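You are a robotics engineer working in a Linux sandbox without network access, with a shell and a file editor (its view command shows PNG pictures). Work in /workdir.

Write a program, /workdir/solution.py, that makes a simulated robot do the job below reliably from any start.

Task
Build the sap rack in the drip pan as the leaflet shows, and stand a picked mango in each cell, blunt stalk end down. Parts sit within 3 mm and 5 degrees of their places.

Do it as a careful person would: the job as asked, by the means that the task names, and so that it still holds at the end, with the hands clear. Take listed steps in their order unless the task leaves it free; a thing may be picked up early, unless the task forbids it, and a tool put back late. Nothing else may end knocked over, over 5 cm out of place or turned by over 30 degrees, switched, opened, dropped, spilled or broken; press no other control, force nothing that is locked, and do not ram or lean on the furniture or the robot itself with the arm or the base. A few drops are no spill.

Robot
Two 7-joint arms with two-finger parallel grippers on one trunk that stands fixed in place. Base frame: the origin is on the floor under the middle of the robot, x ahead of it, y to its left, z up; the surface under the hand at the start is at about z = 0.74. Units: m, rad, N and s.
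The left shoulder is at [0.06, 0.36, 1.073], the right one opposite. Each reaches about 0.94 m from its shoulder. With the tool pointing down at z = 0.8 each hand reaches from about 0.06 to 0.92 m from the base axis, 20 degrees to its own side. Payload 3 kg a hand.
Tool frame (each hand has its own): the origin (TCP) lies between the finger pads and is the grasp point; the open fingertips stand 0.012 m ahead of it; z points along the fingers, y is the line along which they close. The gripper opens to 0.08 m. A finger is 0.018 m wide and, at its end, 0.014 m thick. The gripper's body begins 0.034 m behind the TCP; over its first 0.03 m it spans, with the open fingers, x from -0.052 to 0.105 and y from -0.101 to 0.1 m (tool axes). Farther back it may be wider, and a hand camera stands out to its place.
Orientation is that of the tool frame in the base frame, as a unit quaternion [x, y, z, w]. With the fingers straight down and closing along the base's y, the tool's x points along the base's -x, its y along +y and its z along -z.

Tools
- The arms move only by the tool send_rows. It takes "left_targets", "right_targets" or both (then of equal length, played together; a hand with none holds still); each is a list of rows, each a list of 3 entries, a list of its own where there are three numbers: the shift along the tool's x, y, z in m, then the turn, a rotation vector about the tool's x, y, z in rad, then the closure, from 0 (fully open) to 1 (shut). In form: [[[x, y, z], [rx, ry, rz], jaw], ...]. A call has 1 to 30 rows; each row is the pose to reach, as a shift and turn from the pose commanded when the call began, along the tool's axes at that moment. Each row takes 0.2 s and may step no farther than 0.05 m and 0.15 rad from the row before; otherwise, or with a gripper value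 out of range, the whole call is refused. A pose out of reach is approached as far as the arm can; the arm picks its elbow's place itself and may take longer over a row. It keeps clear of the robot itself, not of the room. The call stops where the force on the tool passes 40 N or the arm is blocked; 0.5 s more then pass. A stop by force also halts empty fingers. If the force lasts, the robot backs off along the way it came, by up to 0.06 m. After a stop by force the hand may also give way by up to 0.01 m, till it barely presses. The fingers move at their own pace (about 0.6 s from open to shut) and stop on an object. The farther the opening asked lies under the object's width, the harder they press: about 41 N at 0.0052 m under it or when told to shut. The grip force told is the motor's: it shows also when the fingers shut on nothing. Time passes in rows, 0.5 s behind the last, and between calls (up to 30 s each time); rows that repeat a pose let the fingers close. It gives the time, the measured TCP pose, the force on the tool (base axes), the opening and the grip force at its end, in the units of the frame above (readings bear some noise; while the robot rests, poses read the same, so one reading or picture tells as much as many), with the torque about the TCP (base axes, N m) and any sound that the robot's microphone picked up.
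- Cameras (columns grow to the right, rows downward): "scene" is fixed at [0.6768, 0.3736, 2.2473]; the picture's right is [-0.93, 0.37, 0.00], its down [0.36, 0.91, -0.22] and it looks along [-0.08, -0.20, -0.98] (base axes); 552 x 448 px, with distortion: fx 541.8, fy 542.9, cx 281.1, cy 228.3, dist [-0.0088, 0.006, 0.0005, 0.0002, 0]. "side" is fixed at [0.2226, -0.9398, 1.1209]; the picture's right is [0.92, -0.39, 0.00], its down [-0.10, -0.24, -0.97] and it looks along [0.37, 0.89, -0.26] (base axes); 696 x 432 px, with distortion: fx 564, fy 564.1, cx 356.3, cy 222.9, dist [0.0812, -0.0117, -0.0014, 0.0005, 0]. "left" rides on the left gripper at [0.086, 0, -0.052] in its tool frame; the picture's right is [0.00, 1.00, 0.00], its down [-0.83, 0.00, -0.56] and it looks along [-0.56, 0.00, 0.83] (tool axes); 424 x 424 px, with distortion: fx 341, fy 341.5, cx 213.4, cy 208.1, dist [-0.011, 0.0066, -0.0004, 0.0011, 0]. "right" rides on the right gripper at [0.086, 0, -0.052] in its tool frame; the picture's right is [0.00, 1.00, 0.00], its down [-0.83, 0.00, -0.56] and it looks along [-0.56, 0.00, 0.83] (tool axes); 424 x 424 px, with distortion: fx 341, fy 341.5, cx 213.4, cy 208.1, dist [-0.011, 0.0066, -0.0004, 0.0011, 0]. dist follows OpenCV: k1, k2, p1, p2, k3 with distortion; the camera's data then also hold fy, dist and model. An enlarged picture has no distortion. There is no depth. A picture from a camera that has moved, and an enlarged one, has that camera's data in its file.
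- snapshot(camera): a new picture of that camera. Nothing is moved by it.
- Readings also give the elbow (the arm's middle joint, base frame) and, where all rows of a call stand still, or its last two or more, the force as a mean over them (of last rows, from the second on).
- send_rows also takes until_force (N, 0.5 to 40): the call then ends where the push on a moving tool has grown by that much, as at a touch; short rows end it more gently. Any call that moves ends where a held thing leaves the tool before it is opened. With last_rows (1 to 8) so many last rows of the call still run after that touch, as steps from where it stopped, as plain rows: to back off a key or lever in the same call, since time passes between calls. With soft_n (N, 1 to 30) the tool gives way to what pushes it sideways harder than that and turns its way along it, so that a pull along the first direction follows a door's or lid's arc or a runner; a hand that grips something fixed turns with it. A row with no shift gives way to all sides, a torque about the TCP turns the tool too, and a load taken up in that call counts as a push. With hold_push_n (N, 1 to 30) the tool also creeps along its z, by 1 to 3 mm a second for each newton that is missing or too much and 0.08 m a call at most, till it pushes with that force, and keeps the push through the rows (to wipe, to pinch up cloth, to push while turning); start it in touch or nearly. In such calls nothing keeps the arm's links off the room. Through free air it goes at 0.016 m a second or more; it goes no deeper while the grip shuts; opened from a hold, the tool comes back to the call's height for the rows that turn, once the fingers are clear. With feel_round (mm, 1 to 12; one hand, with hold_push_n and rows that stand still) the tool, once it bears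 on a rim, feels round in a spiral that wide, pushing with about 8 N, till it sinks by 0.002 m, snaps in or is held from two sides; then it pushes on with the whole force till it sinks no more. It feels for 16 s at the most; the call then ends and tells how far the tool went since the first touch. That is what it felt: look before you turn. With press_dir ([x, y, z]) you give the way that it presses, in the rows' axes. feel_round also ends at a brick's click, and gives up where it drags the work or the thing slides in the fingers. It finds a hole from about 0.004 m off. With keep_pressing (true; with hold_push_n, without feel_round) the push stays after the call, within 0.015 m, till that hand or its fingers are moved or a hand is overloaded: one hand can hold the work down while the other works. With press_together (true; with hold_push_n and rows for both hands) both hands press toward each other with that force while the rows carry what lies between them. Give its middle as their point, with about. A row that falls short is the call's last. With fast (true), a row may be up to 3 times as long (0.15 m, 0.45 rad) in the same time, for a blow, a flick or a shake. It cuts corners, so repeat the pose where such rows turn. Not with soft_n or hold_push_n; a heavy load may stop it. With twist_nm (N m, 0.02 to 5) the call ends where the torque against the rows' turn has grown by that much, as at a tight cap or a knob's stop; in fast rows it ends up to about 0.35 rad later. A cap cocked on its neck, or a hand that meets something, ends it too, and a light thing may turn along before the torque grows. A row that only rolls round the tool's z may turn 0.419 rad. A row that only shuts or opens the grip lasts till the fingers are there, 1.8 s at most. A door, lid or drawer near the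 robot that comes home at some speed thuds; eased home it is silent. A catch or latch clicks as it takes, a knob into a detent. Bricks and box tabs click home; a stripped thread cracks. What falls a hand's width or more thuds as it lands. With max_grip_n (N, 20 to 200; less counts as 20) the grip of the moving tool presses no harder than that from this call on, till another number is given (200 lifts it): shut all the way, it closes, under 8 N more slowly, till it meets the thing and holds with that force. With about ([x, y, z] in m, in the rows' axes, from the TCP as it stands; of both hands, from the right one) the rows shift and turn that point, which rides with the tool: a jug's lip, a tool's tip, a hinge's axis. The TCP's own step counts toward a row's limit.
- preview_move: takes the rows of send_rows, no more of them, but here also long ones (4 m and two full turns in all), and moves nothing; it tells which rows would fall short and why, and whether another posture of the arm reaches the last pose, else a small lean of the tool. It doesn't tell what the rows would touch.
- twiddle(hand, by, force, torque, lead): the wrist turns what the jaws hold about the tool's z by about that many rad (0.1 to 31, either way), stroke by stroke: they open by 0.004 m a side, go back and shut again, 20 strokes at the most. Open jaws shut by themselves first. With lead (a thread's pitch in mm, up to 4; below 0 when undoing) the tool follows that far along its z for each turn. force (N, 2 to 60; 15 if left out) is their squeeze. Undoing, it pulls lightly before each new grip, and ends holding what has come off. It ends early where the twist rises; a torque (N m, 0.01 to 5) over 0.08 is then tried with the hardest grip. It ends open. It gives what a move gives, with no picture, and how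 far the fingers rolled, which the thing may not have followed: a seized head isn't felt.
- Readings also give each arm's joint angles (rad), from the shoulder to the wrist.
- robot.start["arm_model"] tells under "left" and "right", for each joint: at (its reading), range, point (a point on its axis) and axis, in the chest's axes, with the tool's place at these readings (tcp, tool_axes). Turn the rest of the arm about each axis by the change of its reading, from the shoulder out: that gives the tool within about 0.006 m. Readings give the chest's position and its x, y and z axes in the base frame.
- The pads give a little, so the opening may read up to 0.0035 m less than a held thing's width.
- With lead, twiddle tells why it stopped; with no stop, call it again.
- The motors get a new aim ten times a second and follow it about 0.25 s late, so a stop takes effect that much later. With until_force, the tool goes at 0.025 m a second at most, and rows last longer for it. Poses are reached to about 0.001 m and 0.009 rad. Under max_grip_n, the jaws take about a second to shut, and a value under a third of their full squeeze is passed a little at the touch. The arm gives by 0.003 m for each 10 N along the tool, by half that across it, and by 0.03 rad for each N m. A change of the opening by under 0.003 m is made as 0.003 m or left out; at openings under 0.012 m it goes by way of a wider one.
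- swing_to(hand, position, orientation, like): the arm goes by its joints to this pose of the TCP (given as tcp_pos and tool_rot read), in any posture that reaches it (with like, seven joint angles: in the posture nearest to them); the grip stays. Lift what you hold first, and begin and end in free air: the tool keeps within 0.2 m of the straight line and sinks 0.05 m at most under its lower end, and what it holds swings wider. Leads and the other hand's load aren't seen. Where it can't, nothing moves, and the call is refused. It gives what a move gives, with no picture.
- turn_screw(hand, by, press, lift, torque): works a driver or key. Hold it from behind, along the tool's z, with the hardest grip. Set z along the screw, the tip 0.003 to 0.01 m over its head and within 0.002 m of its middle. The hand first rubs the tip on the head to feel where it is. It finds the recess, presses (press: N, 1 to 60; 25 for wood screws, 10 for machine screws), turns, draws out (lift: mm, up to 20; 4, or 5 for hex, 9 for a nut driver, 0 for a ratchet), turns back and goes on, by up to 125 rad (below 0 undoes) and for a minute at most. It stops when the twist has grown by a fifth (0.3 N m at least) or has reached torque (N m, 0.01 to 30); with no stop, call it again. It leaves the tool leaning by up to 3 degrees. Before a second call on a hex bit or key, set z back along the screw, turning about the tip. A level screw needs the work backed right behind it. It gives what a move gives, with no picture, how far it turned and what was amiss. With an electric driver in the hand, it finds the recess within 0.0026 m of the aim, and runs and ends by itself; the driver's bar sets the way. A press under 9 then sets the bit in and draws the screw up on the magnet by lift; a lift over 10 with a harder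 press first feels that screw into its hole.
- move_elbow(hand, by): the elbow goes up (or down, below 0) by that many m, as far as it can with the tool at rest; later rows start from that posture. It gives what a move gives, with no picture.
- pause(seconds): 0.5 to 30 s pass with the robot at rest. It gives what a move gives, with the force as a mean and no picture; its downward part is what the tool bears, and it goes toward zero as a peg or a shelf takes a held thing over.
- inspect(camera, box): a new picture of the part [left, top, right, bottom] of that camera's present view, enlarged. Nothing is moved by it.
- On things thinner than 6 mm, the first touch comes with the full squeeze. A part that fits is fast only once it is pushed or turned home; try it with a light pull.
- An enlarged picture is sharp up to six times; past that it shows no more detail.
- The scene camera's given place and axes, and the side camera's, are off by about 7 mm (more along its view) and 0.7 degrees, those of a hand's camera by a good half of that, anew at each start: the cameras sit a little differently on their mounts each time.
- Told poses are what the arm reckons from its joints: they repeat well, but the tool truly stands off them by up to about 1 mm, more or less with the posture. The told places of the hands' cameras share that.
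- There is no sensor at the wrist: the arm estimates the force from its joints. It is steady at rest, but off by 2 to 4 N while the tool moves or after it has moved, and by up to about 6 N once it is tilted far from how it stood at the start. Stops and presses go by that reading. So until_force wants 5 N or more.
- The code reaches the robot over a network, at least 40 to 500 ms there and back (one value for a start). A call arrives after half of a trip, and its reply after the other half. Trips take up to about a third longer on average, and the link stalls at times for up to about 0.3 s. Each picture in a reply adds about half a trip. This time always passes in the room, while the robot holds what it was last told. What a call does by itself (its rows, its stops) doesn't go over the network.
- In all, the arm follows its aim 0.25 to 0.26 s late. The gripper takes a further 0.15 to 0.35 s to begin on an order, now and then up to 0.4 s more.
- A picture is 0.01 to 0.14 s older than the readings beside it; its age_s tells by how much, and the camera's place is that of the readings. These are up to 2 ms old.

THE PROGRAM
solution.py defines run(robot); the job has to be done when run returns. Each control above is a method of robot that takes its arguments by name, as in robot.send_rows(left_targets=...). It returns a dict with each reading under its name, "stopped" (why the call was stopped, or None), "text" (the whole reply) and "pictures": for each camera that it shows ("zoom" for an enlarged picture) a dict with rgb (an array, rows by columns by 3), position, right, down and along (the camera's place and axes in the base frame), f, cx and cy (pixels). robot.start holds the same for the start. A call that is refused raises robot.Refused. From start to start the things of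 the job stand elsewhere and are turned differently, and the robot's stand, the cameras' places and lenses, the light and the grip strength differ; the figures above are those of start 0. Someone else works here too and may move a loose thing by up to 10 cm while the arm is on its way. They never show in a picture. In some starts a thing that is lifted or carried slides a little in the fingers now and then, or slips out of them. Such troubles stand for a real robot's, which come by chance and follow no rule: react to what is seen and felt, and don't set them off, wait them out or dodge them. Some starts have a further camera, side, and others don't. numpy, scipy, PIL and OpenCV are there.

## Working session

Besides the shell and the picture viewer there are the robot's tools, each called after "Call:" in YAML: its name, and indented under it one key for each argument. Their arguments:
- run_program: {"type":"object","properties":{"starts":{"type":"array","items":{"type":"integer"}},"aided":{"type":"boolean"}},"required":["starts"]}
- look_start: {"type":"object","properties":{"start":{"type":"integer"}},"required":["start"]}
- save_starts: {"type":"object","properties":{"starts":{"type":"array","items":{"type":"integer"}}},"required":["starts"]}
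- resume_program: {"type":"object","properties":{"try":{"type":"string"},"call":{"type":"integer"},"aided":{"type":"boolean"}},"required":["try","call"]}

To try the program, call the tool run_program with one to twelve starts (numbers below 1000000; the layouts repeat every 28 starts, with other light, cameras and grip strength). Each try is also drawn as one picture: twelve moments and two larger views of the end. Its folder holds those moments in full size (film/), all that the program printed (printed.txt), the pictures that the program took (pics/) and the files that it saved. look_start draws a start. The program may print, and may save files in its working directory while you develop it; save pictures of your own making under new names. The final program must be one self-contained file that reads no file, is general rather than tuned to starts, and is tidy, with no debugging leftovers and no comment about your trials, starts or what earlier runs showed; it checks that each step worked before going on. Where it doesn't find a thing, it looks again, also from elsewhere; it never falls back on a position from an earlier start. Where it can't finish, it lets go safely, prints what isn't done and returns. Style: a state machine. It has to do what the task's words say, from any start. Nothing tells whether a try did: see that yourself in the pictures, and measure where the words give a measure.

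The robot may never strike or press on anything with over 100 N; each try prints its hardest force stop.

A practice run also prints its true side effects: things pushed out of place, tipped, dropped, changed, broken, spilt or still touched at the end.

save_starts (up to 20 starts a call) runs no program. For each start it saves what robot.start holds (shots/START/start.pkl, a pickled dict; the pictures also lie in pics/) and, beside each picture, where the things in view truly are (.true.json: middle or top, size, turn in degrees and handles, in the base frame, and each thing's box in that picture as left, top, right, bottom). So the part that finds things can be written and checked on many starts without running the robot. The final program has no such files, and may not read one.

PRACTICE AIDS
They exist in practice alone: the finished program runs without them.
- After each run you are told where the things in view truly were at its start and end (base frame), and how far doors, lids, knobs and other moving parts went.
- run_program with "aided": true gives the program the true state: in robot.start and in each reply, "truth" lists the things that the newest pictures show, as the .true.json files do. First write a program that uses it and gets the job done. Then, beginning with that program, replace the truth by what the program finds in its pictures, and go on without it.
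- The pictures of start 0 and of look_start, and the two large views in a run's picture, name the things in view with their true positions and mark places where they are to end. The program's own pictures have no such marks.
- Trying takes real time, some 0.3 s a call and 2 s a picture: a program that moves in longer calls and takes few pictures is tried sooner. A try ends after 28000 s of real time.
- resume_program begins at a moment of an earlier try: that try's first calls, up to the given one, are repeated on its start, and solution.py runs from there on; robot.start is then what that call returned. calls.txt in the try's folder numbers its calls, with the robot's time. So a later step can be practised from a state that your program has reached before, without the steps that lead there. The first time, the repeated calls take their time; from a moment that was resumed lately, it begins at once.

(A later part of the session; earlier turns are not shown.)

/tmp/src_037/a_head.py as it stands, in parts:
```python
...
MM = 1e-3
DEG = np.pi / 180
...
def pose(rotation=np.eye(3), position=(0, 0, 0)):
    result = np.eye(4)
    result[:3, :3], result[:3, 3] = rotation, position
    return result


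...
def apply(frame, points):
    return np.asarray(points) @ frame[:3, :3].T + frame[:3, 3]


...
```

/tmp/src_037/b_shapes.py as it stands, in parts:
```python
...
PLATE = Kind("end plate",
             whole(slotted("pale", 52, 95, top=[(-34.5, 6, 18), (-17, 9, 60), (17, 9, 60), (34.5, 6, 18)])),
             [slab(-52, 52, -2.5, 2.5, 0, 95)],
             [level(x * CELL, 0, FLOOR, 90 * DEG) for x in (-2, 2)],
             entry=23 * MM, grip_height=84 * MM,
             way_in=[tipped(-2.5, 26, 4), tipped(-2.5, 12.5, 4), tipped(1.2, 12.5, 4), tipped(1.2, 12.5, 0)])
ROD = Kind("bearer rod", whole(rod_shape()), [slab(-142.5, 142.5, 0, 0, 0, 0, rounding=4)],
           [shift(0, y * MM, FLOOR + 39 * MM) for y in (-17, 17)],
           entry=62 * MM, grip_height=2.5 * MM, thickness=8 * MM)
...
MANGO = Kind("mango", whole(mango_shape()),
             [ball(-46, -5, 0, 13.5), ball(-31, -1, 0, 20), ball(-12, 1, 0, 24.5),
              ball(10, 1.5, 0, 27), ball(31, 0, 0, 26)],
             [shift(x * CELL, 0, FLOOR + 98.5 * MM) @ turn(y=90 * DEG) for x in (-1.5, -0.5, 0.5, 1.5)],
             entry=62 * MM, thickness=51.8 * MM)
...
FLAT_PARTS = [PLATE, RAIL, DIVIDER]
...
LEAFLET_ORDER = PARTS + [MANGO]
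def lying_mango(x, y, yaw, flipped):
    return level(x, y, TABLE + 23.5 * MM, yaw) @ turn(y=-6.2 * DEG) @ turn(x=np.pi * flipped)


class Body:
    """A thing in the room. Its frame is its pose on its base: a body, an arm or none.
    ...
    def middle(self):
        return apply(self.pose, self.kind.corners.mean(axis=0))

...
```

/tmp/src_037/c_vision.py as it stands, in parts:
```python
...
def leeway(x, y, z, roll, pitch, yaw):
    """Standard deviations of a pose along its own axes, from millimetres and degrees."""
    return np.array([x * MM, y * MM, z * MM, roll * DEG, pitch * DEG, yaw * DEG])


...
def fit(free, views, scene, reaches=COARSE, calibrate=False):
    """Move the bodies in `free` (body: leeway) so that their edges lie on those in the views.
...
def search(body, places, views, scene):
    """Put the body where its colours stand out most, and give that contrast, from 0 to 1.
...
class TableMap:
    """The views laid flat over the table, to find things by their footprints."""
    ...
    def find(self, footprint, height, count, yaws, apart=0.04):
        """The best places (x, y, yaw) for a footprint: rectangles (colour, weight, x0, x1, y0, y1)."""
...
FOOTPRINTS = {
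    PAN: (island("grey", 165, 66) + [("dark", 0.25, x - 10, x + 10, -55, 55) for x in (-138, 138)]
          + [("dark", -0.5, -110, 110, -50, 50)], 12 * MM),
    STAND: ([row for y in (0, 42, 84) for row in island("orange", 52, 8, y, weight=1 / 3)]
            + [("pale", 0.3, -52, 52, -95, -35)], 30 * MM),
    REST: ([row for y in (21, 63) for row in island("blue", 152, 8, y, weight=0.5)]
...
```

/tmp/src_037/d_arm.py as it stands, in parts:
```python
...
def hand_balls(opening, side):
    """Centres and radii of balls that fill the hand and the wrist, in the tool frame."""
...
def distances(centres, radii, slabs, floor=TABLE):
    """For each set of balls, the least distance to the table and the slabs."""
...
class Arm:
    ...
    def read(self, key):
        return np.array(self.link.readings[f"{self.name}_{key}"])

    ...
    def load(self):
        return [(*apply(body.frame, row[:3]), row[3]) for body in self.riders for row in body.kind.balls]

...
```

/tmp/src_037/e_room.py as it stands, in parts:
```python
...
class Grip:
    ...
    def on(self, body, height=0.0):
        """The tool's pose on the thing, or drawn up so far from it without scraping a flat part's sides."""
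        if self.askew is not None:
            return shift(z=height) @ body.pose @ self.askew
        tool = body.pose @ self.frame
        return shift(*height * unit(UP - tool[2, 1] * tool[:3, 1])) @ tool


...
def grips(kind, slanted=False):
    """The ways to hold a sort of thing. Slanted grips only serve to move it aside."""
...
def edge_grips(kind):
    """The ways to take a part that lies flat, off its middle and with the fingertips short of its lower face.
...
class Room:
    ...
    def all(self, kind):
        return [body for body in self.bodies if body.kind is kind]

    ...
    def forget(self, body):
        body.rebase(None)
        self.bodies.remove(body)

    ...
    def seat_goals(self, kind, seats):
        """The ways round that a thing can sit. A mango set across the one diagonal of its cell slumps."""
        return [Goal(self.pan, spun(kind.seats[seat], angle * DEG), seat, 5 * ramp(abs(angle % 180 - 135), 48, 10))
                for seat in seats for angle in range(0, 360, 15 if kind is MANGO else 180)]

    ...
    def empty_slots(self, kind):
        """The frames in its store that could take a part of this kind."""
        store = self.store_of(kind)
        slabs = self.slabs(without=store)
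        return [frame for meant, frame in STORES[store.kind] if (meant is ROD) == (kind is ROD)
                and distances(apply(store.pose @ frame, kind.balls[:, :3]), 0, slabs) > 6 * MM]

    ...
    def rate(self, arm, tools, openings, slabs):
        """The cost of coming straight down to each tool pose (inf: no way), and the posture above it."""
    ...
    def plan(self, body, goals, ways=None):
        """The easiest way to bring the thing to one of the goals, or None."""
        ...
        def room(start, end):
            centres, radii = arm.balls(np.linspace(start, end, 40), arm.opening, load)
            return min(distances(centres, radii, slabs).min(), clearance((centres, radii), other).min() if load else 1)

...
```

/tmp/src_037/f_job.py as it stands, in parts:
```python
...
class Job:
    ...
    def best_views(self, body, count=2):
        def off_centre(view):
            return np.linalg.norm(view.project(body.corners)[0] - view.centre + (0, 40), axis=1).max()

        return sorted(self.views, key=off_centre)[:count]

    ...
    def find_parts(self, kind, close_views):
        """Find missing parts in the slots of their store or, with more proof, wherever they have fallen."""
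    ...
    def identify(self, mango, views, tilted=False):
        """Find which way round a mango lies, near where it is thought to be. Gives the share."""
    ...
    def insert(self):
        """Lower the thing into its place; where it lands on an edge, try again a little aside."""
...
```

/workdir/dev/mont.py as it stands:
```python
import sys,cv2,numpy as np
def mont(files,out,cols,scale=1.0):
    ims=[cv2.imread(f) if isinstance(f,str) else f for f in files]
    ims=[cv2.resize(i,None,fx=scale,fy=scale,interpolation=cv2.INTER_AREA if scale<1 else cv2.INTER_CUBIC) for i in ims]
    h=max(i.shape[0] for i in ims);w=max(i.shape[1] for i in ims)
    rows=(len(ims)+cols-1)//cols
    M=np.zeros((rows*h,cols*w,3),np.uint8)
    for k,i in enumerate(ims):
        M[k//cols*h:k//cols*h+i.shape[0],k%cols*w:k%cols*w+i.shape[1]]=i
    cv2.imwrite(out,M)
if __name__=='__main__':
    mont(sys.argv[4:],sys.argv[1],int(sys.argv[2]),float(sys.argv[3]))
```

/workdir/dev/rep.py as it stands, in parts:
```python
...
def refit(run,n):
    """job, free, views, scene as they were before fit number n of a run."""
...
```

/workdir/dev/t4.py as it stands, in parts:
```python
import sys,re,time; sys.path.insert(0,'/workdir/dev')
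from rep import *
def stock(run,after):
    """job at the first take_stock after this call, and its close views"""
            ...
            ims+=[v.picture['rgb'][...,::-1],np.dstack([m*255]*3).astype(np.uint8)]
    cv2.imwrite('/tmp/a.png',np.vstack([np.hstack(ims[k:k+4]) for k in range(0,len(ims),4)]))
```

```bash
cd /workdir; grep -n "^\[59[0-6]\] fit" runs/037_start73/debug.txt | grep -n "mango" | head -24 | cut -c1-150; cat > dev/u1.py <<'E'
import sys; sys.path.insert(0,'/workdir/dev')
from t4 import *
job,close=stock('037_start73',147); room=job.room
job.find_parts(ROD,close)
b=room.all(ROD)[-1]; print(b.pose[:3,3]/MM,b.pose[:3,0],b.base)
slabs=room.slabs(without=b)
for arm in room.arms:
    ways=grips(ROD,True)
    c,_=room.rate(arm,[w.on(b) for w in ways],[w.width+w.play for w in ways],slabs)
    print(arm.name,np.sort(c)[:10])
print(room.plan(b,room.seat_goals(ROD,[0,1])), room.empty_slots(ROD))
print(room.plan(b,room.seat_goals(ROD,[0,1]),grips(ROD,True)))
job,close=stock('037_start73',561); room=job.room
for m in room.all(MANGO): room.forget(m)
table=TableMap(job.views); fp,h=FOOTPRINTS[MANGO]
for x,y,yaw in table.find(fp,h,12,np.arange(0,180,10)*DEG):
    body=Body(MANGO,lying_mango(x,y,yaw,False)); print(x,y,yaw/DEG,distances(body.middle[None],0,room.slabs(),floor=0), job.identify(body,job.best_views(body)))
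print(len(job.views))
cv2.imwrite('/tmp/a.png',np.vstack([np.hstack([v.picture['rgb'][...,::-1] for v in job.views[k:k+3]]) for k in (0,3)]))
E
python3 dev/u1.py
```

```text
8:1071:[596] fit698 mango share 0.34 moved [-1.37 -0.49 -0.67 -3.79 -3.72  6.1 ] at [720.24  11.55 870.01] -158.1
9:1072:[596] fit699 mango share 0.39 moved [-0.62 -0.81 -1.79 -1.79  1.19 -2.43] at [721.17  -8.31 854.58] 162.5
10:1073:[596] fit700 mango share 0.41 moved [ 1.46 -0.02 -1.15 -1.91 -2.47 -4.6 ] at [719.93  -7.01 857.64] -17.3
11:1074:[596] fit701 mango share 0.35 moved [-0.29 -0.09 -0.55 -2.21 -0.04 -1.44] at [720.28 -19.07 866.06] -28.7
12:1075:[596] fit702 mango share 0.34 moved [-0.22 -0.49  0.25 -0.22  0.15 -0.1 ] at [ 669.44 -286.36  859.32] 79.3
13:1076:[596] fit703 mango share 0.31 moved [-2.13  0.6   2.87 -3.36  2.61 -0.09] at [ 663.59 -267.09  832.05] 90.9
14:1077:[596] fit704 mango share 0.21 moved [-0.1   0.05 -0.04  0.46  2.2  -4.14] at [ 657.07 -267.9   853.51] -104.6
15:1078:[596] fit705 mango share 0.31 moved [-0.62 -1.8  -0.1  -1.72  1.19  8.24] at [ 670.87 -261.8   835.84] -108.9
16:1079:[596] fit706 mango share 0.19 moved [-0.13 -0.19 -1.34  0.74  4.01 -1.83] at [775.97 -84.41 870.84] 155.6
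17:1080:[596] fit707 mango share 0.33 moved [-0.91 -0.18  0.4  -3.77 -1.06 -0.31] at [777.82 -91.33 835.  ] 170.3
18:1081:[596] fit708 mango share 0.30 moved [ 1.13 -0.58  0.09  3.79  2.33 -3.48] at [778.01 -97.77 835.42] -13.5
19:1082:[596] fit709 mango share 0.25 moved [-0.13  1.75 -0.56  0.69  0.46 -1.63] at [ 747.27 -110.75  836.02] 2.7
20:1083:[596] fit710 mango share 0.08 moved [-0.2  -0.03  0.65  0.25 -2.37 -0.95] at [ 582.39 -150.88  866.04] 19.7
21:1084:[596] fit711 mango share 0.18 moved [ 1.63  0.98 -0.57  1.04 -2.51 -0.7 ] at [ 594.87 -152.39  842.63] -20.4
22:1085:[596] fit712 mango share 0.22 moved [-1.56 -0.44  0.37 -0.57 -0.89 -1.19] at [ 601.35 -151.06  836.47] 157.5
23:1086:[596] fit713 mango share 0.05 moved [ 0.01 -0.76 -0.05 -0.07  1.91  2.25] at [ 581.68 -187.69  871.52] 155.2
24:1087:[596] fit714 mango share 0.18 moved [ 0.05 -0.21 -0.4  -7.25  1.68  0.71] at [ 624.24 -157.32  835.29] -20.3
25:1088:[596] fit715 mango share 0.34 moved [ 1.98  1.21 -0.05 -4.43 -1.06 -1.33] at [ 637.91 -157.56  834.3 ] 22.9
26:1089:[596] fit716 mango share 0.30 moved [-0.57 -0.2  -0.21  2.75  0.32  0.94] at [ 642.24 -156.69  835.  ] -157.6
27:1090:[596] fit717 mango share 0.32 moved [-0.28  0.72 -0.43  2.08 -3.5   0.41] at [ 642.22 -156.15  841.55] -159.3
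28:1091:[596] fit718 mango share 0.23 moved [-1.4  -1.36  0.14  0.57 -0.19 -4.26] at [ 614.56 -104.63  854.49] 15.7
29:1092:[596] fit719 mango share 0.14 moved [ 1.46  0.22  1.02  0.22 -1.37  0.73] at [ 610.37 -103.77  870.65] -21.9
30:1093:[596] fit720 mango share 0.20 moved [ 0.6   0.18 -0.68  0.78  1.13  1.39] at [ 614.23 -103.49  847.3 ] -157.1
31:1094:[596] fit721 mango share 0.25 moved [ 0.77 -0.73 -0.34  0.55 -2.66 -2.2 ] at [ 613.98 -103.39  865.28] 161.8
[599.39 352.65 767.82] [ 0.3  -0.95  0.07] None
right [inf inf inf inf inf inf inf inf inf inf]
left [0.07 0.07 0.08 0.08 0.08 0.08 0.1  0.11 0.12 0.13]
None []
Plan(arm=<lib.Arm object at 0x7fdbbdf70410>, body=<lib.Body object at 0x7fdbbe0fa150>, grip=Grip(frame=array([[-1.  ,  0.  ,  0.  , -0.08],
       [ 0.  ,  1.  ,  0.  ,  0.  ],
       [-0.  ,  0.  , -1.  ,  0.  ],
       [ 0.  ,  0.  ,  0.  ,  1.  ]]), width=0.008, play=0.01, cost=np.float64(5.333333333333333), askew=None), goal=Goal(base=<lib.Body object at 0x7fdba3f867b0>, frame=array([[-1.  , -0.  ,  0.  ,  0.  ],
       [ 0.  , -1.  ,  0.  ,  0.02],
       [ 0.  ,  0.  ,  1.  ,  0.04],
       [ 0.  ,  0.  ,  0.  ,  1.  ]]), seat=1, cost=np.float64(0.0)), over_thing=array([-0.15,  0.21, -0.  ,  2.29,  0.12,  0.7 , -1.51]), over_goal=array([ 0.21,  0.33,  0.15,  2.07, -0.06,  0.75, -2.52]), cost=np.float64(5.679645884730882))
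0.7110000000000005 -0.2769999999999996 20.0 0.1705449180032574 0.8486510968777544
0.6330000000000005 -0.12399999999999944 20.0 0.10297835123734828 0.69285131106384
0.8310000000000006 -0.12999999999999945 170.0 0.09291533729712083 0.8720469480912432
0.7800000000000006 0.002000000000000668 119.99999999999999 0.05386206462582764 0.44317189389911843
0.7890000000000006 -0.12699999999999945 10.0 0.10938756971690072 0.8495955181008995
0.6750000000000005 -0.12399999999999944 160.0 0.1628708857598108 0.4097487795314112
0.6720000000000005 -0.2919999999999996 20.0 0.1410666723292364 0.8558594473786839
0.7710000000000006 -0.03699999999999937 29.999999999999996 0.07325560988455969 0.40124065684287774
0.7290000000000005 -0.24099999999999955 110.0 0.19360897625142506 0.2606122974659386
0.7620000000000006 0.0380000000000007 119.99999999999999 0.07357402094564347 0.35564853556485354
0.8700000000000007 -0.13899999999999946 150.0 0.10191428984026427 0.27004208665005447
0.5940000000000004 -0.13599999999999945 20.0 0.0657631898324107 0.4224927937637125
8
```

```bash
cd /workdir; awk -F'[][]' '$2>=405 && $2<=535' runs/037_start67/debug.txt | grep -v "mango\|   " | cut -c1-190 | head -120
```

```text
[405] fit340 side rail share 0.03 moved [-0.66  0.04  0.01 -0.25  0.01  0.09] at [659.14 430.03 748.27] -112.2
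[405] fit342 side rail share 0.22 moved [ 0.97  5.78  0.19 10.74  0.03  0.62] at [600.28 353.51 793.07] 42.6
[405] fit343 side rail share 0.12 moved [-1.39  2.02  0.62  9.92  0.06 -0.04] at [643.95 307.97 779.99] -137.4
[405] fit344 side rail share 0.15 moved [ 0.29  7.18 -0.01  8.8  -0.05 -1.56] at [549.46 306.96 793.42] 42.7
[405] == choose cpu 123s real 438s
[405] == approach cpu 128s real 445s
[406] left at [ 684.6  462.  1045.1] F [-0.7  0.8  1.2] w 0.0148 g 0.0
[412] fit346 side rail share 1.00 moved [ 0.05 -0.01  0.03 -0.01  0.05  0.  ] at [619.47 445.6  748.21] -112.3
[414] fit348 side rail share 1.00 moved [ 0.07  0.04  0.04  0.07 -0.02 -0.  ] at [619.32 444.87 748.38] -112.4
[414] == grasp cpu 128s real 451s
[418] left at [619.1 445.4 777.8] F [0.6 1.  3.3] w 0.0148 g 0.0
[422] left at [619.5 444.8 777.6] F [-0.2  0.7  7.7] w 0.0048 g 29.0
[423] left at [620.1 444.6 798. ] F [ 1.3  1.6 -0.1] w 0.0048 g 28.9
[424] left at [619.9 444.2 801.2] F [1.7 0.9 0.1] w 0.0048 g 29.2
[425] == carry cpu 128s real 456s
[433] right at [ 300.1 -580.2 1180. ] F [1.6 2.6 0.9] w 0.0801 g 0.1
[436] fit349 drip pan share 0.80 moved [-0.58  0.01 -0.1  -0.01  0.03  0.01] at [466.87 119.84 739.37] 162.0
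[436] == insert cpu 129s real 468s
[439] fit351 drip pan share 0.83 moved [ 0.46  0.25  0.06 -0.05  0.04 -0.2 ] at [466.36 119.74 739.42] 161.8
[443] stopped: stopped in row 14 (left hand): the force on the tool changed by as much as was asked; the commanded pose now l
[443] left at [475.7 152.8 845.7] F [ 4.2 -0.6 -0.3] w 0.0048 g 28.7
[447] fit353 drip pan share 0.71 moved [-0.1  -0.11  0.12 -0.03  0.02 -0.12] at [466.49 119.82 739.54] 161.7
[451] stopped: stopped in row 14 (left hand): the force on the tool changed by as much as was asked; the commanded pose now l
[451] left at [479.4 152.3 844.8] F [-0.3  1.1  1.1] w 0.0048 g 29.3
[455] fit355 drip pan share 0.55 moved [ 0.34  0.16  0.37 -0.01  0.01  0.06] at [466.12 119.77 739.91] 161.8
[455] fit356 side rail share 0.79 moved [ 3.8  -0.01  0.46  0.04 -1.58  0.03] at [480.63 151.67 848.03] -18.3
[459] stopped: stopped in row 15 (left hand): the force on the tool changed by as much as was asked; the commanded pose now l
[459] left at [476.2 152.9 844.6] F [ 3.7 -0.7  1.3] w 0.0048 g 29.0
[463] fit357 drip pan share 0.72 moved [-0.22 -0.16 -0.18 -0.04  0.03 -0.16] at [466.38 119.85 739.74] 161.6
[463] fit358 side rail share 0.75 moved [-3.88 -0.02 -0.25 -0.01  2.41  0.01] at [471.27 153.96 847.74] -18.2
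[467] stopped: stopped in row 14 (left hand): the force on the tool changed by as much as was asked; the commanded pose now l
[471] fit359 drip pan share 0.56 moved [-0.1  -0.07  0.41 -0.03 -0.01  0.09] at [466.49 119.89 740.15] 161.7
[471] fit360 side rail share 0.81 moved [ 3.84  0.03  0.33 -0.05 -1.83  0.07] at [480.82 151.74 847.62] -18.4
[475] stopped: stopped in row 12 (left hand): the force on the tool changed by as much as was asked; the commanded pose now l
[475] left at [474.3 153.4 851.1] F [0.4 0.9 2. ] w 0.0048 g 28.6
[476] SETBACK the side rail does not go into its place
[476] == recover cpu 131s real 501s
[477] right at [ 480.6 -138.1  979.7] F [-0.7  0.6  1.7] w 0.0801 g 0.0
[478] left at [472.6 154.  980.1] F [ 0.5 -0.4  0.3] w 0.0048 g 29.3
[478] == survey cpu 131s real 505s
[491] == take_stock cpu 132s real 517s
[491] fit362 drip pan share 0.26 moved [ 0.26  0.87 -0.03 -0.01 -0.02 -0.03] at [474.67 120.26 740.12] 161.7
[491] fit363 drip pan share 0.32 moved [-0.64  0.92 -0.02 -0.01  0.05 -0.16] at [464.12 123.69 740.13] 161.6
[491] fit364 plate stand share 0.82 moved [ 0.79  0.28 -0.19 -0.01 -0.01  0.08] at [ 478.82 -165.37  740.44] 4.0
[492] right at [ 342.8  167.1 1211.7] F [1.1 1.2 1.2] w 0.0801 g 0.2
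[499] fit367 drip pan share 0.20 moved [ 1.14 -0.99  0.3  -0.03  0.04  0.34] at [472.93 118.54 740.6 ] 162.0
[499] fit370 end plate share 0.91 moved [ 0.05  0.14 -0.03  0.15  0.02  0.23] at [598.81  77.66 744.6 ] -107.8
[499] fit372 end plate share 0.85 moved [-0.43 -1.16  0.38 -2.38 -0.15  0.19] at [335.25 163.88 745.14] -107.8
[499] fit374 end plate share 0.87 moved [-0.02 -0.13  0.06 -0.11 -0.01  0.02] at [335.13 163.93 745.2 ] -107.8
[499] fit375 cell divider share 0.77 moved [ 0.09  0.18 -0.03 -0.05 -0.01  0.06] at [ 477.94 -165.22  748.29] 4.0
[499] fit376 cell divider share 0.87 moved [-0.18 -0.12 -0.02  0.15 -0.02  0.01] at [ 474.67 -123.92  748.41] 4.0
[499] fit377 cell divider share 0.90 moved [-0.48  0.07 -0.06 -0.52 -0.02 -0.11] at [471.4  -82.05 748.68] 3.9
[499] fit394 side rail share 0.00 moved [-0.06 -0.62  0.18  0.05  0.35 -0.1 ] at [478.37 153.73 803.92] 161.9
[499] fit395 side rail share 0.00 moved [ 0.01 -0.12 -0.09 -0.06  0.13 -0.04] at [478.4  153.85 803.83] 161.8
[499] fit396 side rail share 0.00 moved [ 0.03  0.26  0.06 -0.24  0.27 -0.29] at [492.29 148.31 783.79] 161.7
[499] fit397 side rail share 0.00 moved [ 0.02  0.58 -1.11 -0.3  -0.52 -0.25] at [456.59  86.99 802.53] 161.7
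[499] fit398 side rail share 0.00 moved [-0.07  0.1  -0.18  0.19 -0.03  0.01] at [456.62  86.88 802.35] 161.8
[500] fit400 side rail share 0.02 moved [ 0.25  0.08 -0.01 -0.44  0.02  0.08] at [619.71 444.42 748.42] -112.3
[500] fit401 side rail share 0.02 moved [ 0.06  0.09 -0.01 -0.52  0.01  0.13] at [619.77 444.33 748.41] -112.2
[500] fit407 side rail share 0.15 moved [ 0.08 -1.61  0.5  -4.07  0.21 -0.24] at [603.34 345.39 761.15] 42.7
[500] fit408 side rail share 0.25 moved [-0.72 -1.82  0.49 -4.02  0.38 -0.3 ] at [624.08 364.5  761.31] 42.7
[500] fit409 side rail share 0.10 moved [ 0.45  0.18  0.35  1.82 -0.2  -0.81] at [629.37 303.77 773.03] 42.7
[500] fit410 side rail share 0.29 moved [ 0.41 -0.97 -0.92 -3.98  0.21  0.06] at [622.37 366.29 715.58] -135.2
[500] == choose cpu 141s real 543s
[500] == carry cpu 141s real 543s
[505] right at [ 300.2 -580.1 1180.2] F [0.1 2.2 0.8] w 0.0801 g 0.1
[508] fit412 side rail share 0.98 moved [ 0.56 -0.02 -0.33  0.08 -0.32 -0.06] at [478.5  153.46 932.49] -18.4
[508] == insert cpu 142s real 553s
[511] fit413 drip pan share 0.66 moved [-0.12 -0.07  0.36 -0.03 -0.02 -0.15] at [467.32 120.01 740.17] 161.8
[515] stopped: stopped in row 12 (left hand): the force on the tool changed by as much as was asked; the commanded pose now l
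[515] left at [474.9 153.3 850.6] F [-0.4  1.3  1.4] w 0.0048 g 29.3
[519] fit416 side rail share 0.89 moved [ 0.04  0.01  0.13 -0.02  0.17 -0.03] at [478.76 152.74 847.9 ] -18.4
[523] left at [476.6 153.3 833.1] F [0.  0.7 3.3] w 0.0048 g 29.0
[523] == release cpu 143s real 565s
[524] left at [476.3 153.4 832.7] F [-0.2 -0.3 -0.4] w 0.0148 g 0.1
[525] left at [476.  154.  871.9] F [0.8 1.2 0.2] w 0.0148 g 0.1
[526] == check cpu 143s real 566s
[532] fit417 drip pan share 0.84 moved [ 0.27 -0.47 -0.52  0.21  0.02  0.08] at [466.85 120.37 739.95] 161.8
[532] fit418 side rail share 0.74 moved [-0.02 -0.09 -0.04 -0.24  0.01 -0.09] at [477.69 153.17 803.83] -18.3
[532] fit420 side rail share 0.74 moved [-0.02 -0.09 -0.04 -0.24  0.01 -0.09] at [477.69 153.17 803.83] -18.3
[532] fit421 side rail share 0.89 moved [-0.02 -0.06 -0.05 -0.18  0.01 -0.09] at [477.71 153.2  803.83] -18.3
[532] == choose cpu 145s real 571s
[532] SETBACK one side rail is missing
[532] == recover cpu 145s real 571s
[532] == survey cpu 145s real 571s
```

```bash
cd /workdir; cat dev/m11.py; python3 dev/m11.py 037_start67:352 037_start67:354 037_start67:356
```

```text
# python3 dev/m11.py run:fit ... -> full-size overlays of all views (after the fit)
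import sys; sys.path.insert(0,'/workdir/dev')
from rep import *
ims=[]
for a in sys.argv[1:]:
    run,n=a.split(':')
    job,free,views,B=refit(run,int(n))
    r=fit(free,views,B); print(a,[(b.kind.name,round(s,2)) for b,s in r.items()])
    show=[b for b in free if b.kind is not PAN] or list(free)
    for v in views:
        ims.append(overlay(v,show,B))
while len(ims)%2: ims.append(0*ims[0])
cv2.imwrite('/tmp/a.png',np.vstack([np.hstack(ims[k:k+2]) for k in range(0,len(ims),2)]))
037_start67:352 [('side rail', np.float64(0.83))]
037_start67:354 [('side rail', np.float64(0.85))]
037_start67:356 [('side rail', np.float64(0.79))]
```

View /tmp/a.png

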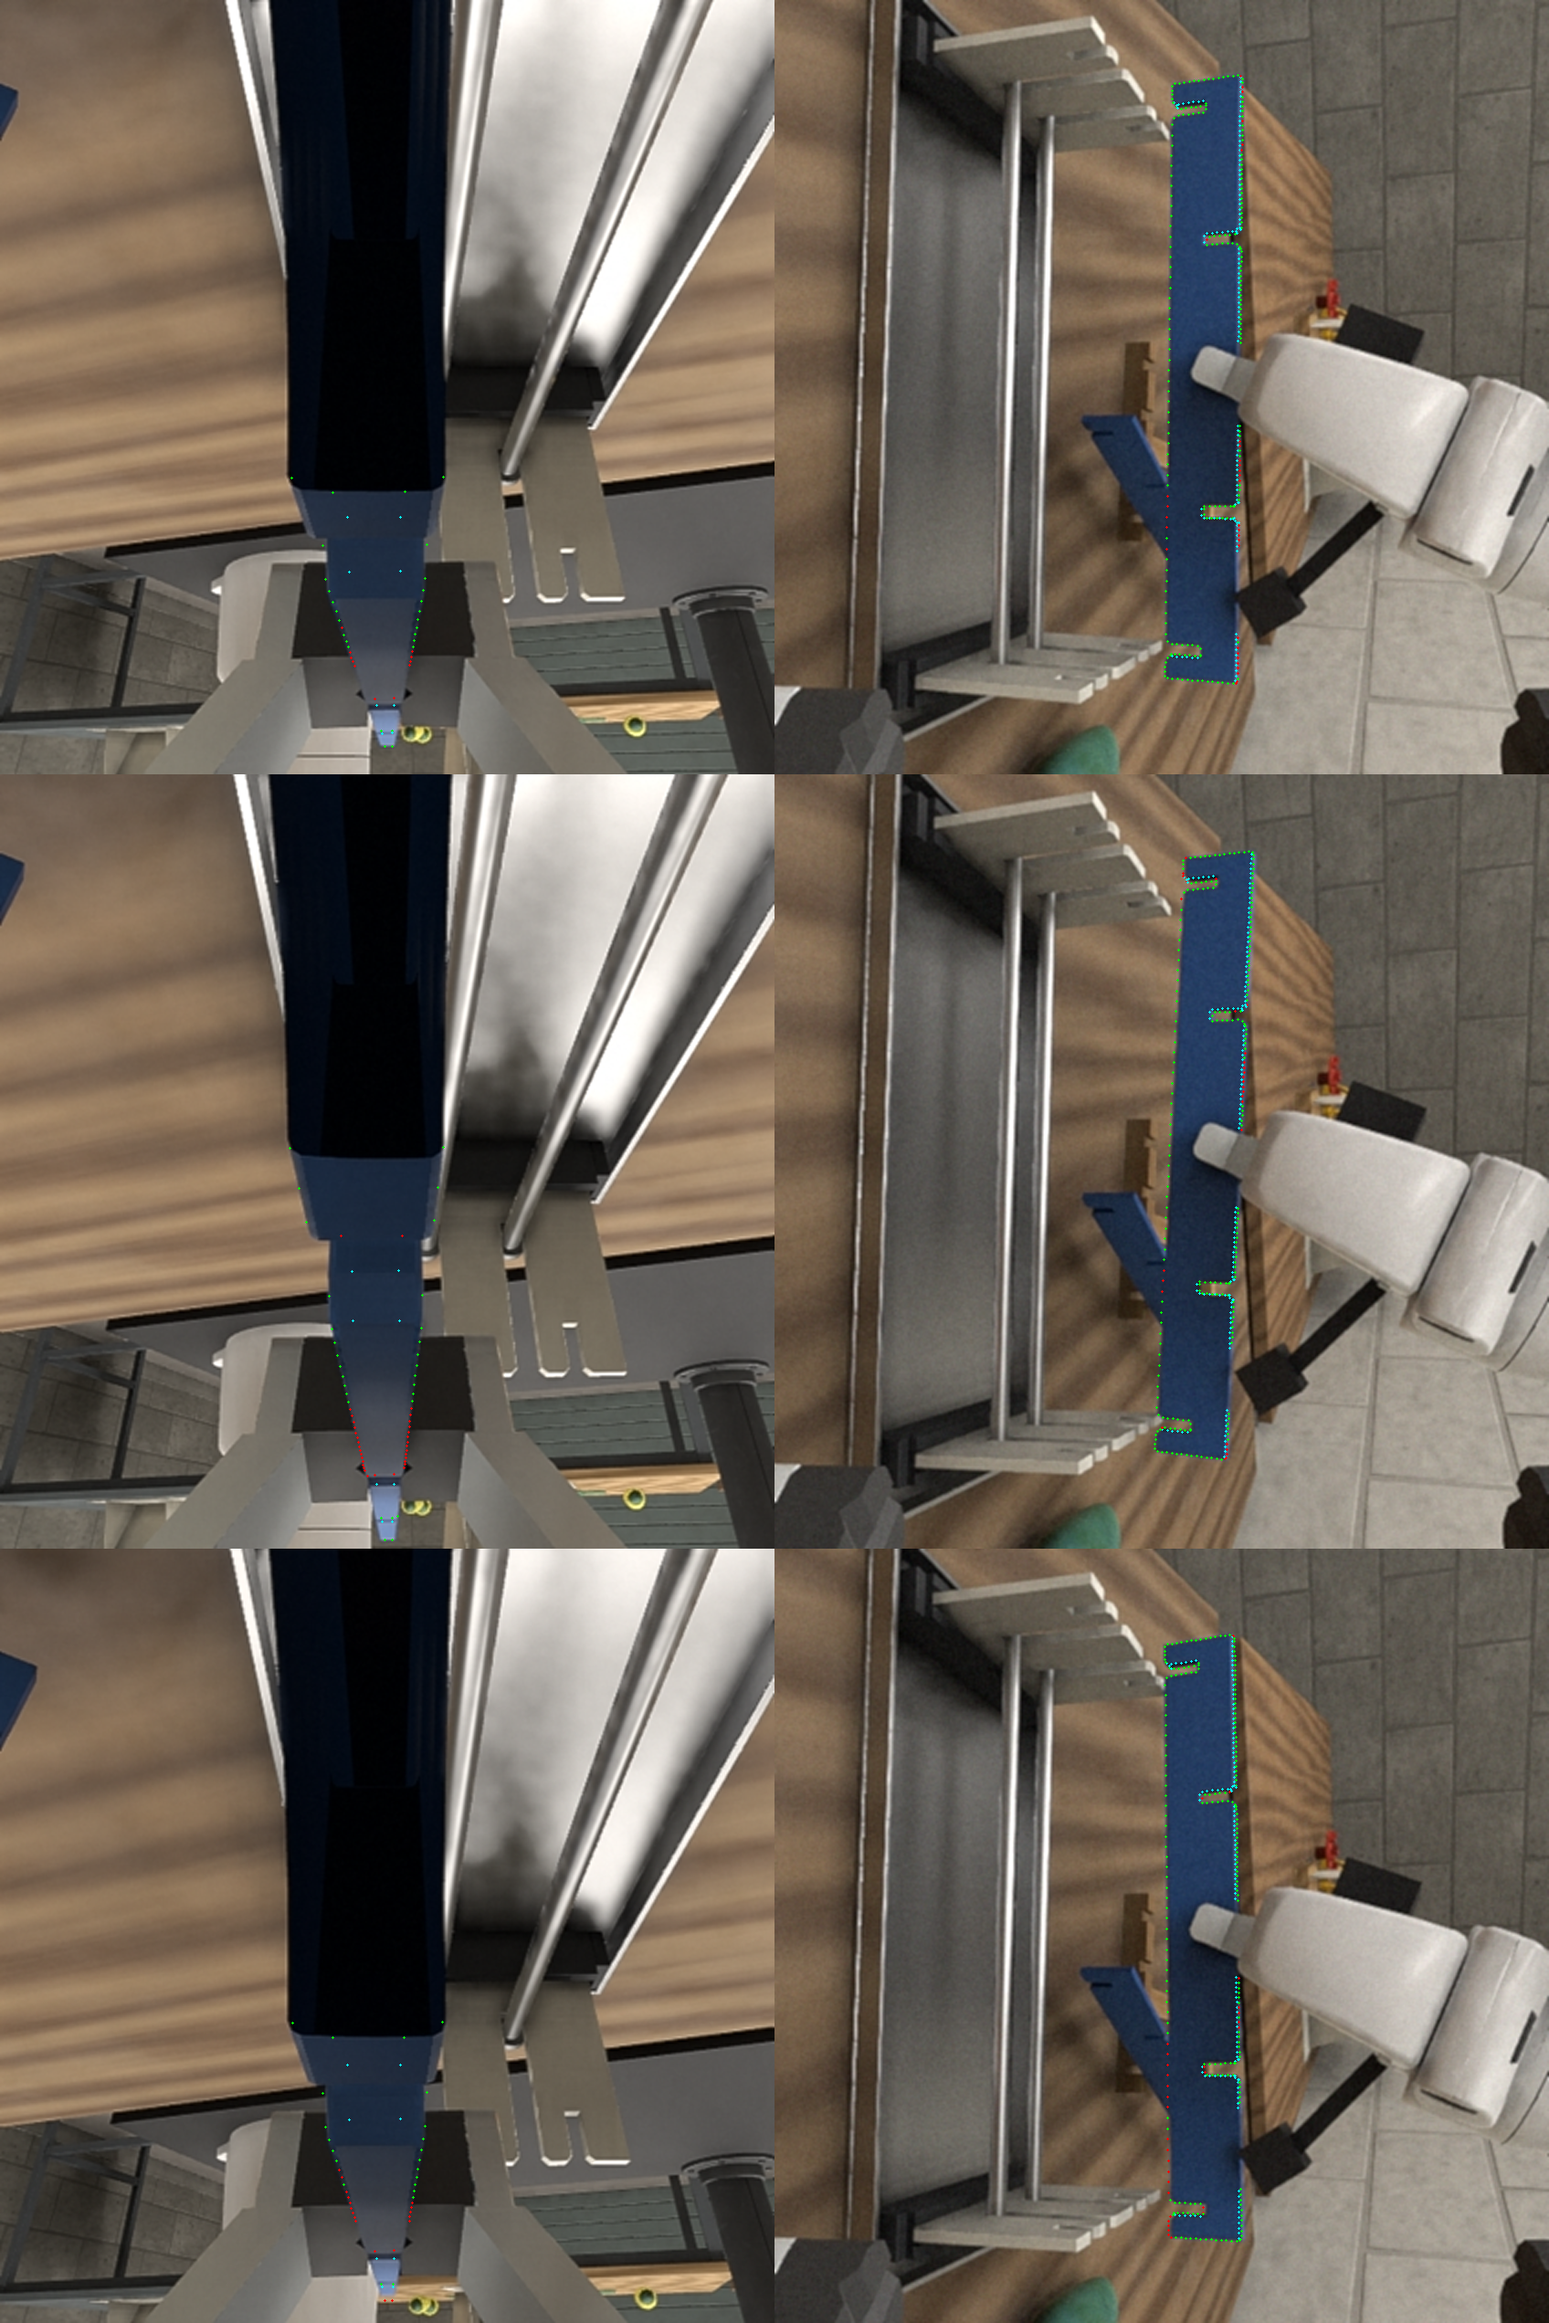

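```bash
cd /workdir; python3 - <<'E'
import pickle,numpy as np
st,log=pickle.load(open('runs/037_start67/log.pkl','rb'))
for i in (443,451,459,467,475,515,523):
    c,k,r=log[i-1]; print(i,len(k['left_targets']),np.round(k['left_targets'][-1][0],4),r['text'][:900].replace('\n',' | ')); print()
E
```

```text
443 17 [ 0.0163 -0.0005  0.0373] time: 696.1 | left_tcp_pos: [0.4757, 0.1528, 0.8457] | left_tool_rot: [0.966, -0.156, -0.205, -0.031] | left_force: [4.2, -0.6, -0.3] | left_wrist_torque: [0.0, 0.2, 0.03] | left_gripper_width: 0.0048 | left_grip_force: 28.7 | left_joint angles: [0.326, 0.346, 0.119, 2.206, 0.017, 1.007, -3.028] | left_elbow: [0.231, 0.292, 1.343] | right_tcp_pos: [0.4805, -0.1383, 0.9404] | right_tool_rot: [-0.074, 0.777, 0.605, -0.155] | right_force: [0.0, 0.1, 2.8] | right_wrist_torque: [-0.25, -0.37, -0.12] | right_gripper_width: 0.0801 | right_grip_force: 0.0 | right_joint angles: [-0.003, 0.314, 0.08, 2.292, 1.213, 1.496, -0.894] | right_elbow: [0.2359, -0.354, 1.348] | left joints allow a turn about the tool's z of: [0.698, -5.76] | chest position: [0.0002, -0.0, 1.0731] | chest axes: [[1.0, 0.0, -0.0001], [0.0, 1.0, 0.0], [0.0001, 0.0, 1.0]] | stopped in row 14 (left hand): the force on the tool changed by as much as was asked; the com

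451 17 [ 0.0149 -0.0002  0.0375] time: 704.3 | left_tcp_pos: [0.4794, 0.1523, 0.8448] | left_tool_rot: [0.971, -0.157, -0.181, -0.025] | left_force: [-0.3, 1.1, 1.1] | left_wrist_torque: [-0.12, -0.21, 0.06] | left_gripper_width: 0.0048 | left_grip_force: 29.3 | left_joint angles: [0.314, 0.33, 0.129, 2.234, 0.012, 0.942, -3.028] | left_elbow: [0.2281, 0.2939, 1.3451] | right_tcp_pos: [0.4804, -0.1384, 0.9404] | right_tool_rot: [-0.074, 0.777, 0.605, -0.155] | right_force: [-1.8, -0.4, 2.7] | right_wrist_torque: [-0.39, -0.31, -0.44] | right_gripper_width: 0.0801 | right_grip_force: 0.1 | right_joint angles: [-0.003, 0.314, 0.08, 2.292, 1.213, 1.496, -0.894] | right_elbow: [0.2359, -0.354, 1.348] | left joints allow a turn about the tool's z of: [0.698, -5.76] | chest position: [0.0001, -0.0, 1.0731] | chest axes: [[1.0, 0.0, 0.0], [0.0, 1.0, 0.0], [0.0, 0.0, 1.0]] | stopped in row 14 (left hand): the force on the tool changed by as much as was asked; the com

459 17 [ 0.0162 -0.0008  0.0374] time: 712.7 | left_tcp_pos: [0.4762, 0.1529, 0.8446] | left_tool_rot: [0.967, -0.156, -0.202, -0.028] | left_force: [3.7, -0.7, 1.3] | left_wrist_torque: [0.06, 0.16, -0.04] | left_gripper_width: 0.0048 | left_grip_force: 29.0 | left_joint angles: [0.304, 0.346, 0.14, 2.211, 0.012, 0.993, -3.025] | left_elbow: [0.2321, 0.2939, 1.3431] | right_tcp_pos: [0.4806, -0.1383, 0.9404] | right_tool_rot: [-0.074, 0.777, 0.605, -0.155] | right_force: [-1.8, -0.2, 2.7] | right_wrist_torque: [-0.48, -0.3, -0.39] | right_gripper_width: 0.0801 | right_grip_force: 0.0 | right_joint angles: [-0.003, 0.314, 0.08, 2.292, 1.213, 1.496, -0.894] | right_elbow: [0.2359, -0.354, 1.348] | left joints allow a turn about the tool's z of: [0.698, -5.76] | chest position: [0.0002, -0.0, 1.0731] | chest axes: [[1.0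, 0.0, -0.0001], [0.0, 1.0, 0.0], [0.0001, 0.0, 1.0]] | stopped in row 15 (left hand): the force on the tool changed by as much as was asked; th

467 17 [0.0145 0.0008 0.0386] time: 720.9 | left_tcp_pos: [0.479, 0.1518, 0.845] | left_tool_rot: [0.971, -0.158, -0.176, -0.027] | left_force: [-1.0, 1.0, 1.3] | left_wrist_torque: [-0.09, -0.14, -0.03] | left_gripper_width: 0.0048 | left_grip_force: 28.4 | left_joint angles: [0.295, 0.328, 0.15, 2.241, -0.002, 0.932, -3.016] | left_elbow: [0.228, 0.2958, 1.346] | right_tcp_pos: [0.4804, -0.1383, 0.9405] | right_tool_rot: [-0.074, 0.777, 0.605, -0.155] | right_force: [-1.6, -0.6, 3.7] | right_wrist_torque: [-0.39, -0.48, -0.36] | right_gripper_width: 0.0801 | right_grip_force: 0.1 | right_joint angles: [-0.003, 0.314, 0.08, 2.292, 1.213, 1.496, -0.894] | right_elbow: [0.2359, -0.354, 1.348] | left joints allow a turn about the tool's z of: [0.698, -5.76] | chest position: [0.0001, -0.0, 1.0731] | chest axes: [[1.0, 0.0, 0.0001], [0.0, 1.0, 0.0], [-0.0001, 0.0, 1.0]] | stopped in row 14 (left hand): the force on the tool changed by as much as was asked; th

475 17 [ 0.0156 -0.0003  0.0379] time: 728.8 | left_tcp_pos: [0.4743, 0.1534, 0.8511] | left_tool_rot: [0.967, -0.157, -0.197, -0.032] | left_force: [0.4, 0.9, 2.0] | left_wrist_torque: [-0.05, 0.17, 0.08] | left_gripper_width: 0.0048 | left_grip_force: 28.6 | left_joint angles: [0.284, 0.323, 0.161, 2.225, -0.002, 0.995, -3.012] | left_elbow: [0.227, 0.297, 1.3471] | right_tcp_pos: [0.4805, -0.1383, 0.9404] | right_tool_rot: [-0.074, 0.777, 0.605, -0.155] | right_force: [0.5, 0.1, 3.5] | right_wrist_torque: [-0.39, -0.3, -0.15] | right_gripper_width: 0.0801 | right_grip_force: 0.1 | right_joint angles: [-0.003, 0.314, 0.08, 2.292, 1.213, 1.496, -0.894] | right_elbow: [0.2359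, -0.354, 1.348] | left joints allow a turn about the tool's z of: [0.698, -5.76] | chest position: [0.0001, -0.0, 1.0731] | chest axes: [[1.0, 0.0, 0.0], [0.0, 1.0, 0.0], [0.0, 0.0, 1.0]] | stopped in row 12 (left hand): the force on the tool changed by as much as was asked; the commande

515 17 [0.0155 0.0003 0.0374] time: 797.6 | left_tcp_pos: [0.4749, 0.1533, 0.8506] | left_tool_rot: [0.967, -0.156, -0.197, -0.033] | left_force: [-0.4, 1.3, 1.4] | left_wrist_torque: [-0.04, -0.04, -0.07] | left_gripper_width: 0.0048 | left_grip_force: 29.3 | left_joint angles: [0.274, 0.328, 0.173, 2.222, -0.007, 0.997, -3.007] | left_elbow: [0.2281, 0.2978, 1.3461] | right_tcp_pos: [0.4821, -0.1383, 0.9406] | right_tool_rot: [-0.074, 0.778, 0.605, -0.154] | right_force: [-0.3, -2.0, 3.2] | right_wrist_torque: [-0.31, -0.34, -0.24] | right_gripper_width: 0.0801 | right_grip_force: 0.0 | right_joint angles: [-0.005, 0.316, 0.084, 2.288, 1.213, 1.494, -0.892] | right_elbow: [0.2361, -0.354, 1.348] | left joints allow a turn about the tool's z of: [0.698, -5.76] | chest position: [0.0001, -0.0, 1.0731] | chest axes: [[1.0, 0.0, 0.0], [0.0, 1.0, 0.0], [0.0, 0.0, 1.0]] | stopped in row 12 (left hand): the force on the tool changed by as much as was asked; the

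523 17 [ 0.016  -0.0011  0.0373] time: 806.7 | left_tcp_pos: [0.4766, 0.1533, 0.8331] | left_tool_rot: [0.968, -0.156, -0.196, -0.032] | left_force: [0.0, 0.7, 3.3] | left_wrist_torque: [-0.01, 0.21, -0.04] | left_gripper_width: 0.0048 | left_grip_force: 29.0 | left_joint angles: [0.267, 0.37, 0.176, 2.217, -0.019, 0.958, -3.002] | left_elbow: [0.239, 0.296, 1.338] | right_tcp_pos: [0.482, -0.1383, 0.9406] | right_tool_rot: [-0.074, 0.778, 0.605, -0.154] | right_force: [-0.2, -1.0, 3.6] | right_wrist_torque: [-0.33, -0.33, -0.26] | right_gripper_width: 0.0801 | right_grip_force: 0.1 | right_joint angles: [-0.005, 0.316, 0.084, 2.288, 1.213, 1.494, -0.892] | right_elbow: [0.2361, -0.354, 1.348] | left joints allow a turn about the tool's z of: [0.698, -5.76] | chest position: [-0.0, -0.0, 1.0731] | chest axes: [[1.0, 0.0, 0.0001], [0.0, 1.0, 0.0], [-0.0001, 0.0, 1.0]]
```

```bash
cd /workdir; cat > dev/u2.py <<'E'
import sys; sys.path.insert(0,'/workdir/dev')
from rep import *
for n in (352,354,356,358,360,416):
    job,free,views,B=refit('037_start67',n)
    out=[]
    for b in job.room.all(PLATE):
        s=fit({b:leeway(0.5,0.5,0.3,3,0.2,0.5)},views,B)[b]
        out.append(f'share {s:.2f} top x {apply(b.frame,(0,0,0.077))[0]/MM:.1f} foot {b.frame[0,3]/MM:.1f}')
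    print(n,out)
hand=hand_balls(0,1); hand=hand[hand[:,2]<-0.03]
for kind in LEAFLET_ORDER:
    for name,ways in (('plain',grips(kind)),('slanted',grips(kind,True)),('edge',edge_grips(kind) if kind in FLAT_PARTS else [])):
        d=np.array([distances(apply(w.frame,hand[:,:3]),hand[:,3],kind.slabs,floor=-1) for w in ways])
        if len(d): print(kind.name,name,len(d),(d<0).sum(),(d<0.004).sum(),np.sort(d)[:8]/MM)
E
python3 dev/u2.py
```

```text
352 ['share 0.91 top x 137.1 foot 138.1', 'share 0.87 top x -137.8 foot -138.0']
354 ['share 0.93 top x 137.6 foot 138.0', 'share 0.88 top x -135.2 foot -138.2']
356 ['share 0.87 top x 135.5 foot 138.1', 'share 0.86 top x -136.4 foot -138.2']
358 ['share 0.93 top x 136.7 foot 138.1', 'share 0.89 top x -135.6 foot -138.2']
360 ['share 0.86 top x 135.1 foot 138.1', 'share 0.86 top x -136.9 foot -138.1']
416 ['share 0.92 top x 137.6 foot 138.1', 'share 0.84 top x -136.5 foot -138.1']
end plate plain 10 0 0 [11.81 11.81 14.98 14.98 19.82 19.82 19.82 19.82]
end plate slanted 50 0 8 [0.32 0.32 0.32 0.32 3.11 3.11 3.11 3.11]
end plate edge 32 0 0 [ 6.99  6.99  6.99  6.99 22.57 22.57 22.57 22.57]
bearer rod plain 20 2 4 [-0.88 -0.88  2.83  2.83 19.14 19.14 21.54 21.54]
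bearer rod slanted 100 6 14 [-0.88 -0.88 -0.88 -0.88 -0.88 -0.88  0.55  0.55]
side rail plain 10 2 2 [-7.36 -7.36 12.56 12.56 15.   15.   22.82 22.82]
side rail slanted 50 26 30 [-19.   -19.   -19.   -19.   -18.87 -18.87 -16.   -16.  ]
side rail edge 64 0 0 [18.58 18.58 18.58 18.58 18.76 18.76 18.76 18.76]
cell divider plain 10 0 0 [14.42 14.42 17.98 17.98 22.82 22.82 22.82 22.82]
cell divider slanted 50 0 4 [2.49 2.49 2.49 2.49 5.68 5.68 5.68 5.68]
cell divider edge 32 0 0 [38.11 38.11 38.11 38.11 38.11 38.11 38.11 38.11]
mango plain 24 2 4 [-0.01 -0.01  1.61  1.61  4.18  4.18  6.01  6.01]
mango slanted 2000 156 452 [-6.52 -6.52 -6.52 -6.52 -6.39 -6.39 -6.39 -6.39]
```

```bash
cd /workdir; cat > dev/u3.py <<'E'
import glob,re,collections
S=collections.defaultdict(list)
for f in sorted(glob.glob('runs/0[23]*/debug.txt')):
    if f<'runs/023': continue
    L=open(f).read().split('\n'); state=''; kind=None; zs=[]; tries=0; lean=None
    for i,l in enumerate(L):
        if ' plan ' in l:
            m=re.search(r'plan \w+ (?:\w+ )?(\w+) seat (\w+) cost [\d.]+ lean (-?\d+) x (-?\d+) camx (\S+)',l)
            if m: kind=m[1]+('' if m[2]!='None' else '_store'); lean=m[3]+'/'+m[5]
        if '== ' in l:
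            if state=='insert': S[kind].append((f[5:-10],tries,lean,l.split()[2]))
            state=l.split()[2]; tries=0
        if state=='insert' and re.search(r'fit\d+ (drip pan|plate stand|rail rest)',l): tries+=1
for k,v in S.items():
    print(k,len(v),[(a,t,le) for a,t,le,n in v if t>1])
    if k=='rail': print(collections.Counter(le for _,_,le,_ in v))
E
python3 dev/u3.py
```

```text
plate 141 [('024_start11', 3, '0/-1.0'), ('026_start11', 3, '0/-1.0'), ('026_start2', 5, '0/1.0'), ('026_start6', 5, '0/-1.0'), ('028_start45', 4, '0/1.0'), ('034_start59', 2, '-12/-1.0')]
divider_store 10 [('034_start65', 5, '-48/-0.7'), ('034_start65', 3, '-48/-0.7')]
rod 149 [('024_start15', 3, '0/-1.0'), ('024_start17', 2, '0/-1.0'), ('024_start6', 2, '0/-1.0'), ('026_start6', 2, '1/-1.0'), ('026_start6', 2, '0/-1.0'), ('026_start6', 2, '0/-1.0'), ('026_start6', 2, '0/-1.0'), ('026_start6', 2, '0/-1.0'), ('026_start8', 3, '0/-1.0'), ('026_start8', 2, '0/-1.0'), ('036_start67', 3, '0/1.0'), ('036_start68', 5, '0/1.0'), ('036_start68', 5, '4/1.0'), ('036_start68', 5, '0/1.0'), ('036_start70', 5, '0/1.0'), ('037_start67', 2, '0/1.0'), ('037_start67', 2, '0/-1.0')]
rail 116 [('037_start67', 5, '-24/0.9'), ('037_start67', 2, '-23/0.9')]
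Counter({'0/-1.0': 104, '0/1.0': 6, '-24/-0.9': 1, '12/-1.0': 1, '-24/0.9': 1, '-23/0.9': 1, '24/0.9': 1, '12/1.0': 1})
divider 172 []
mango 217 []
mango_store 13 []
plate_store 1 []
rod_store 4 []
```

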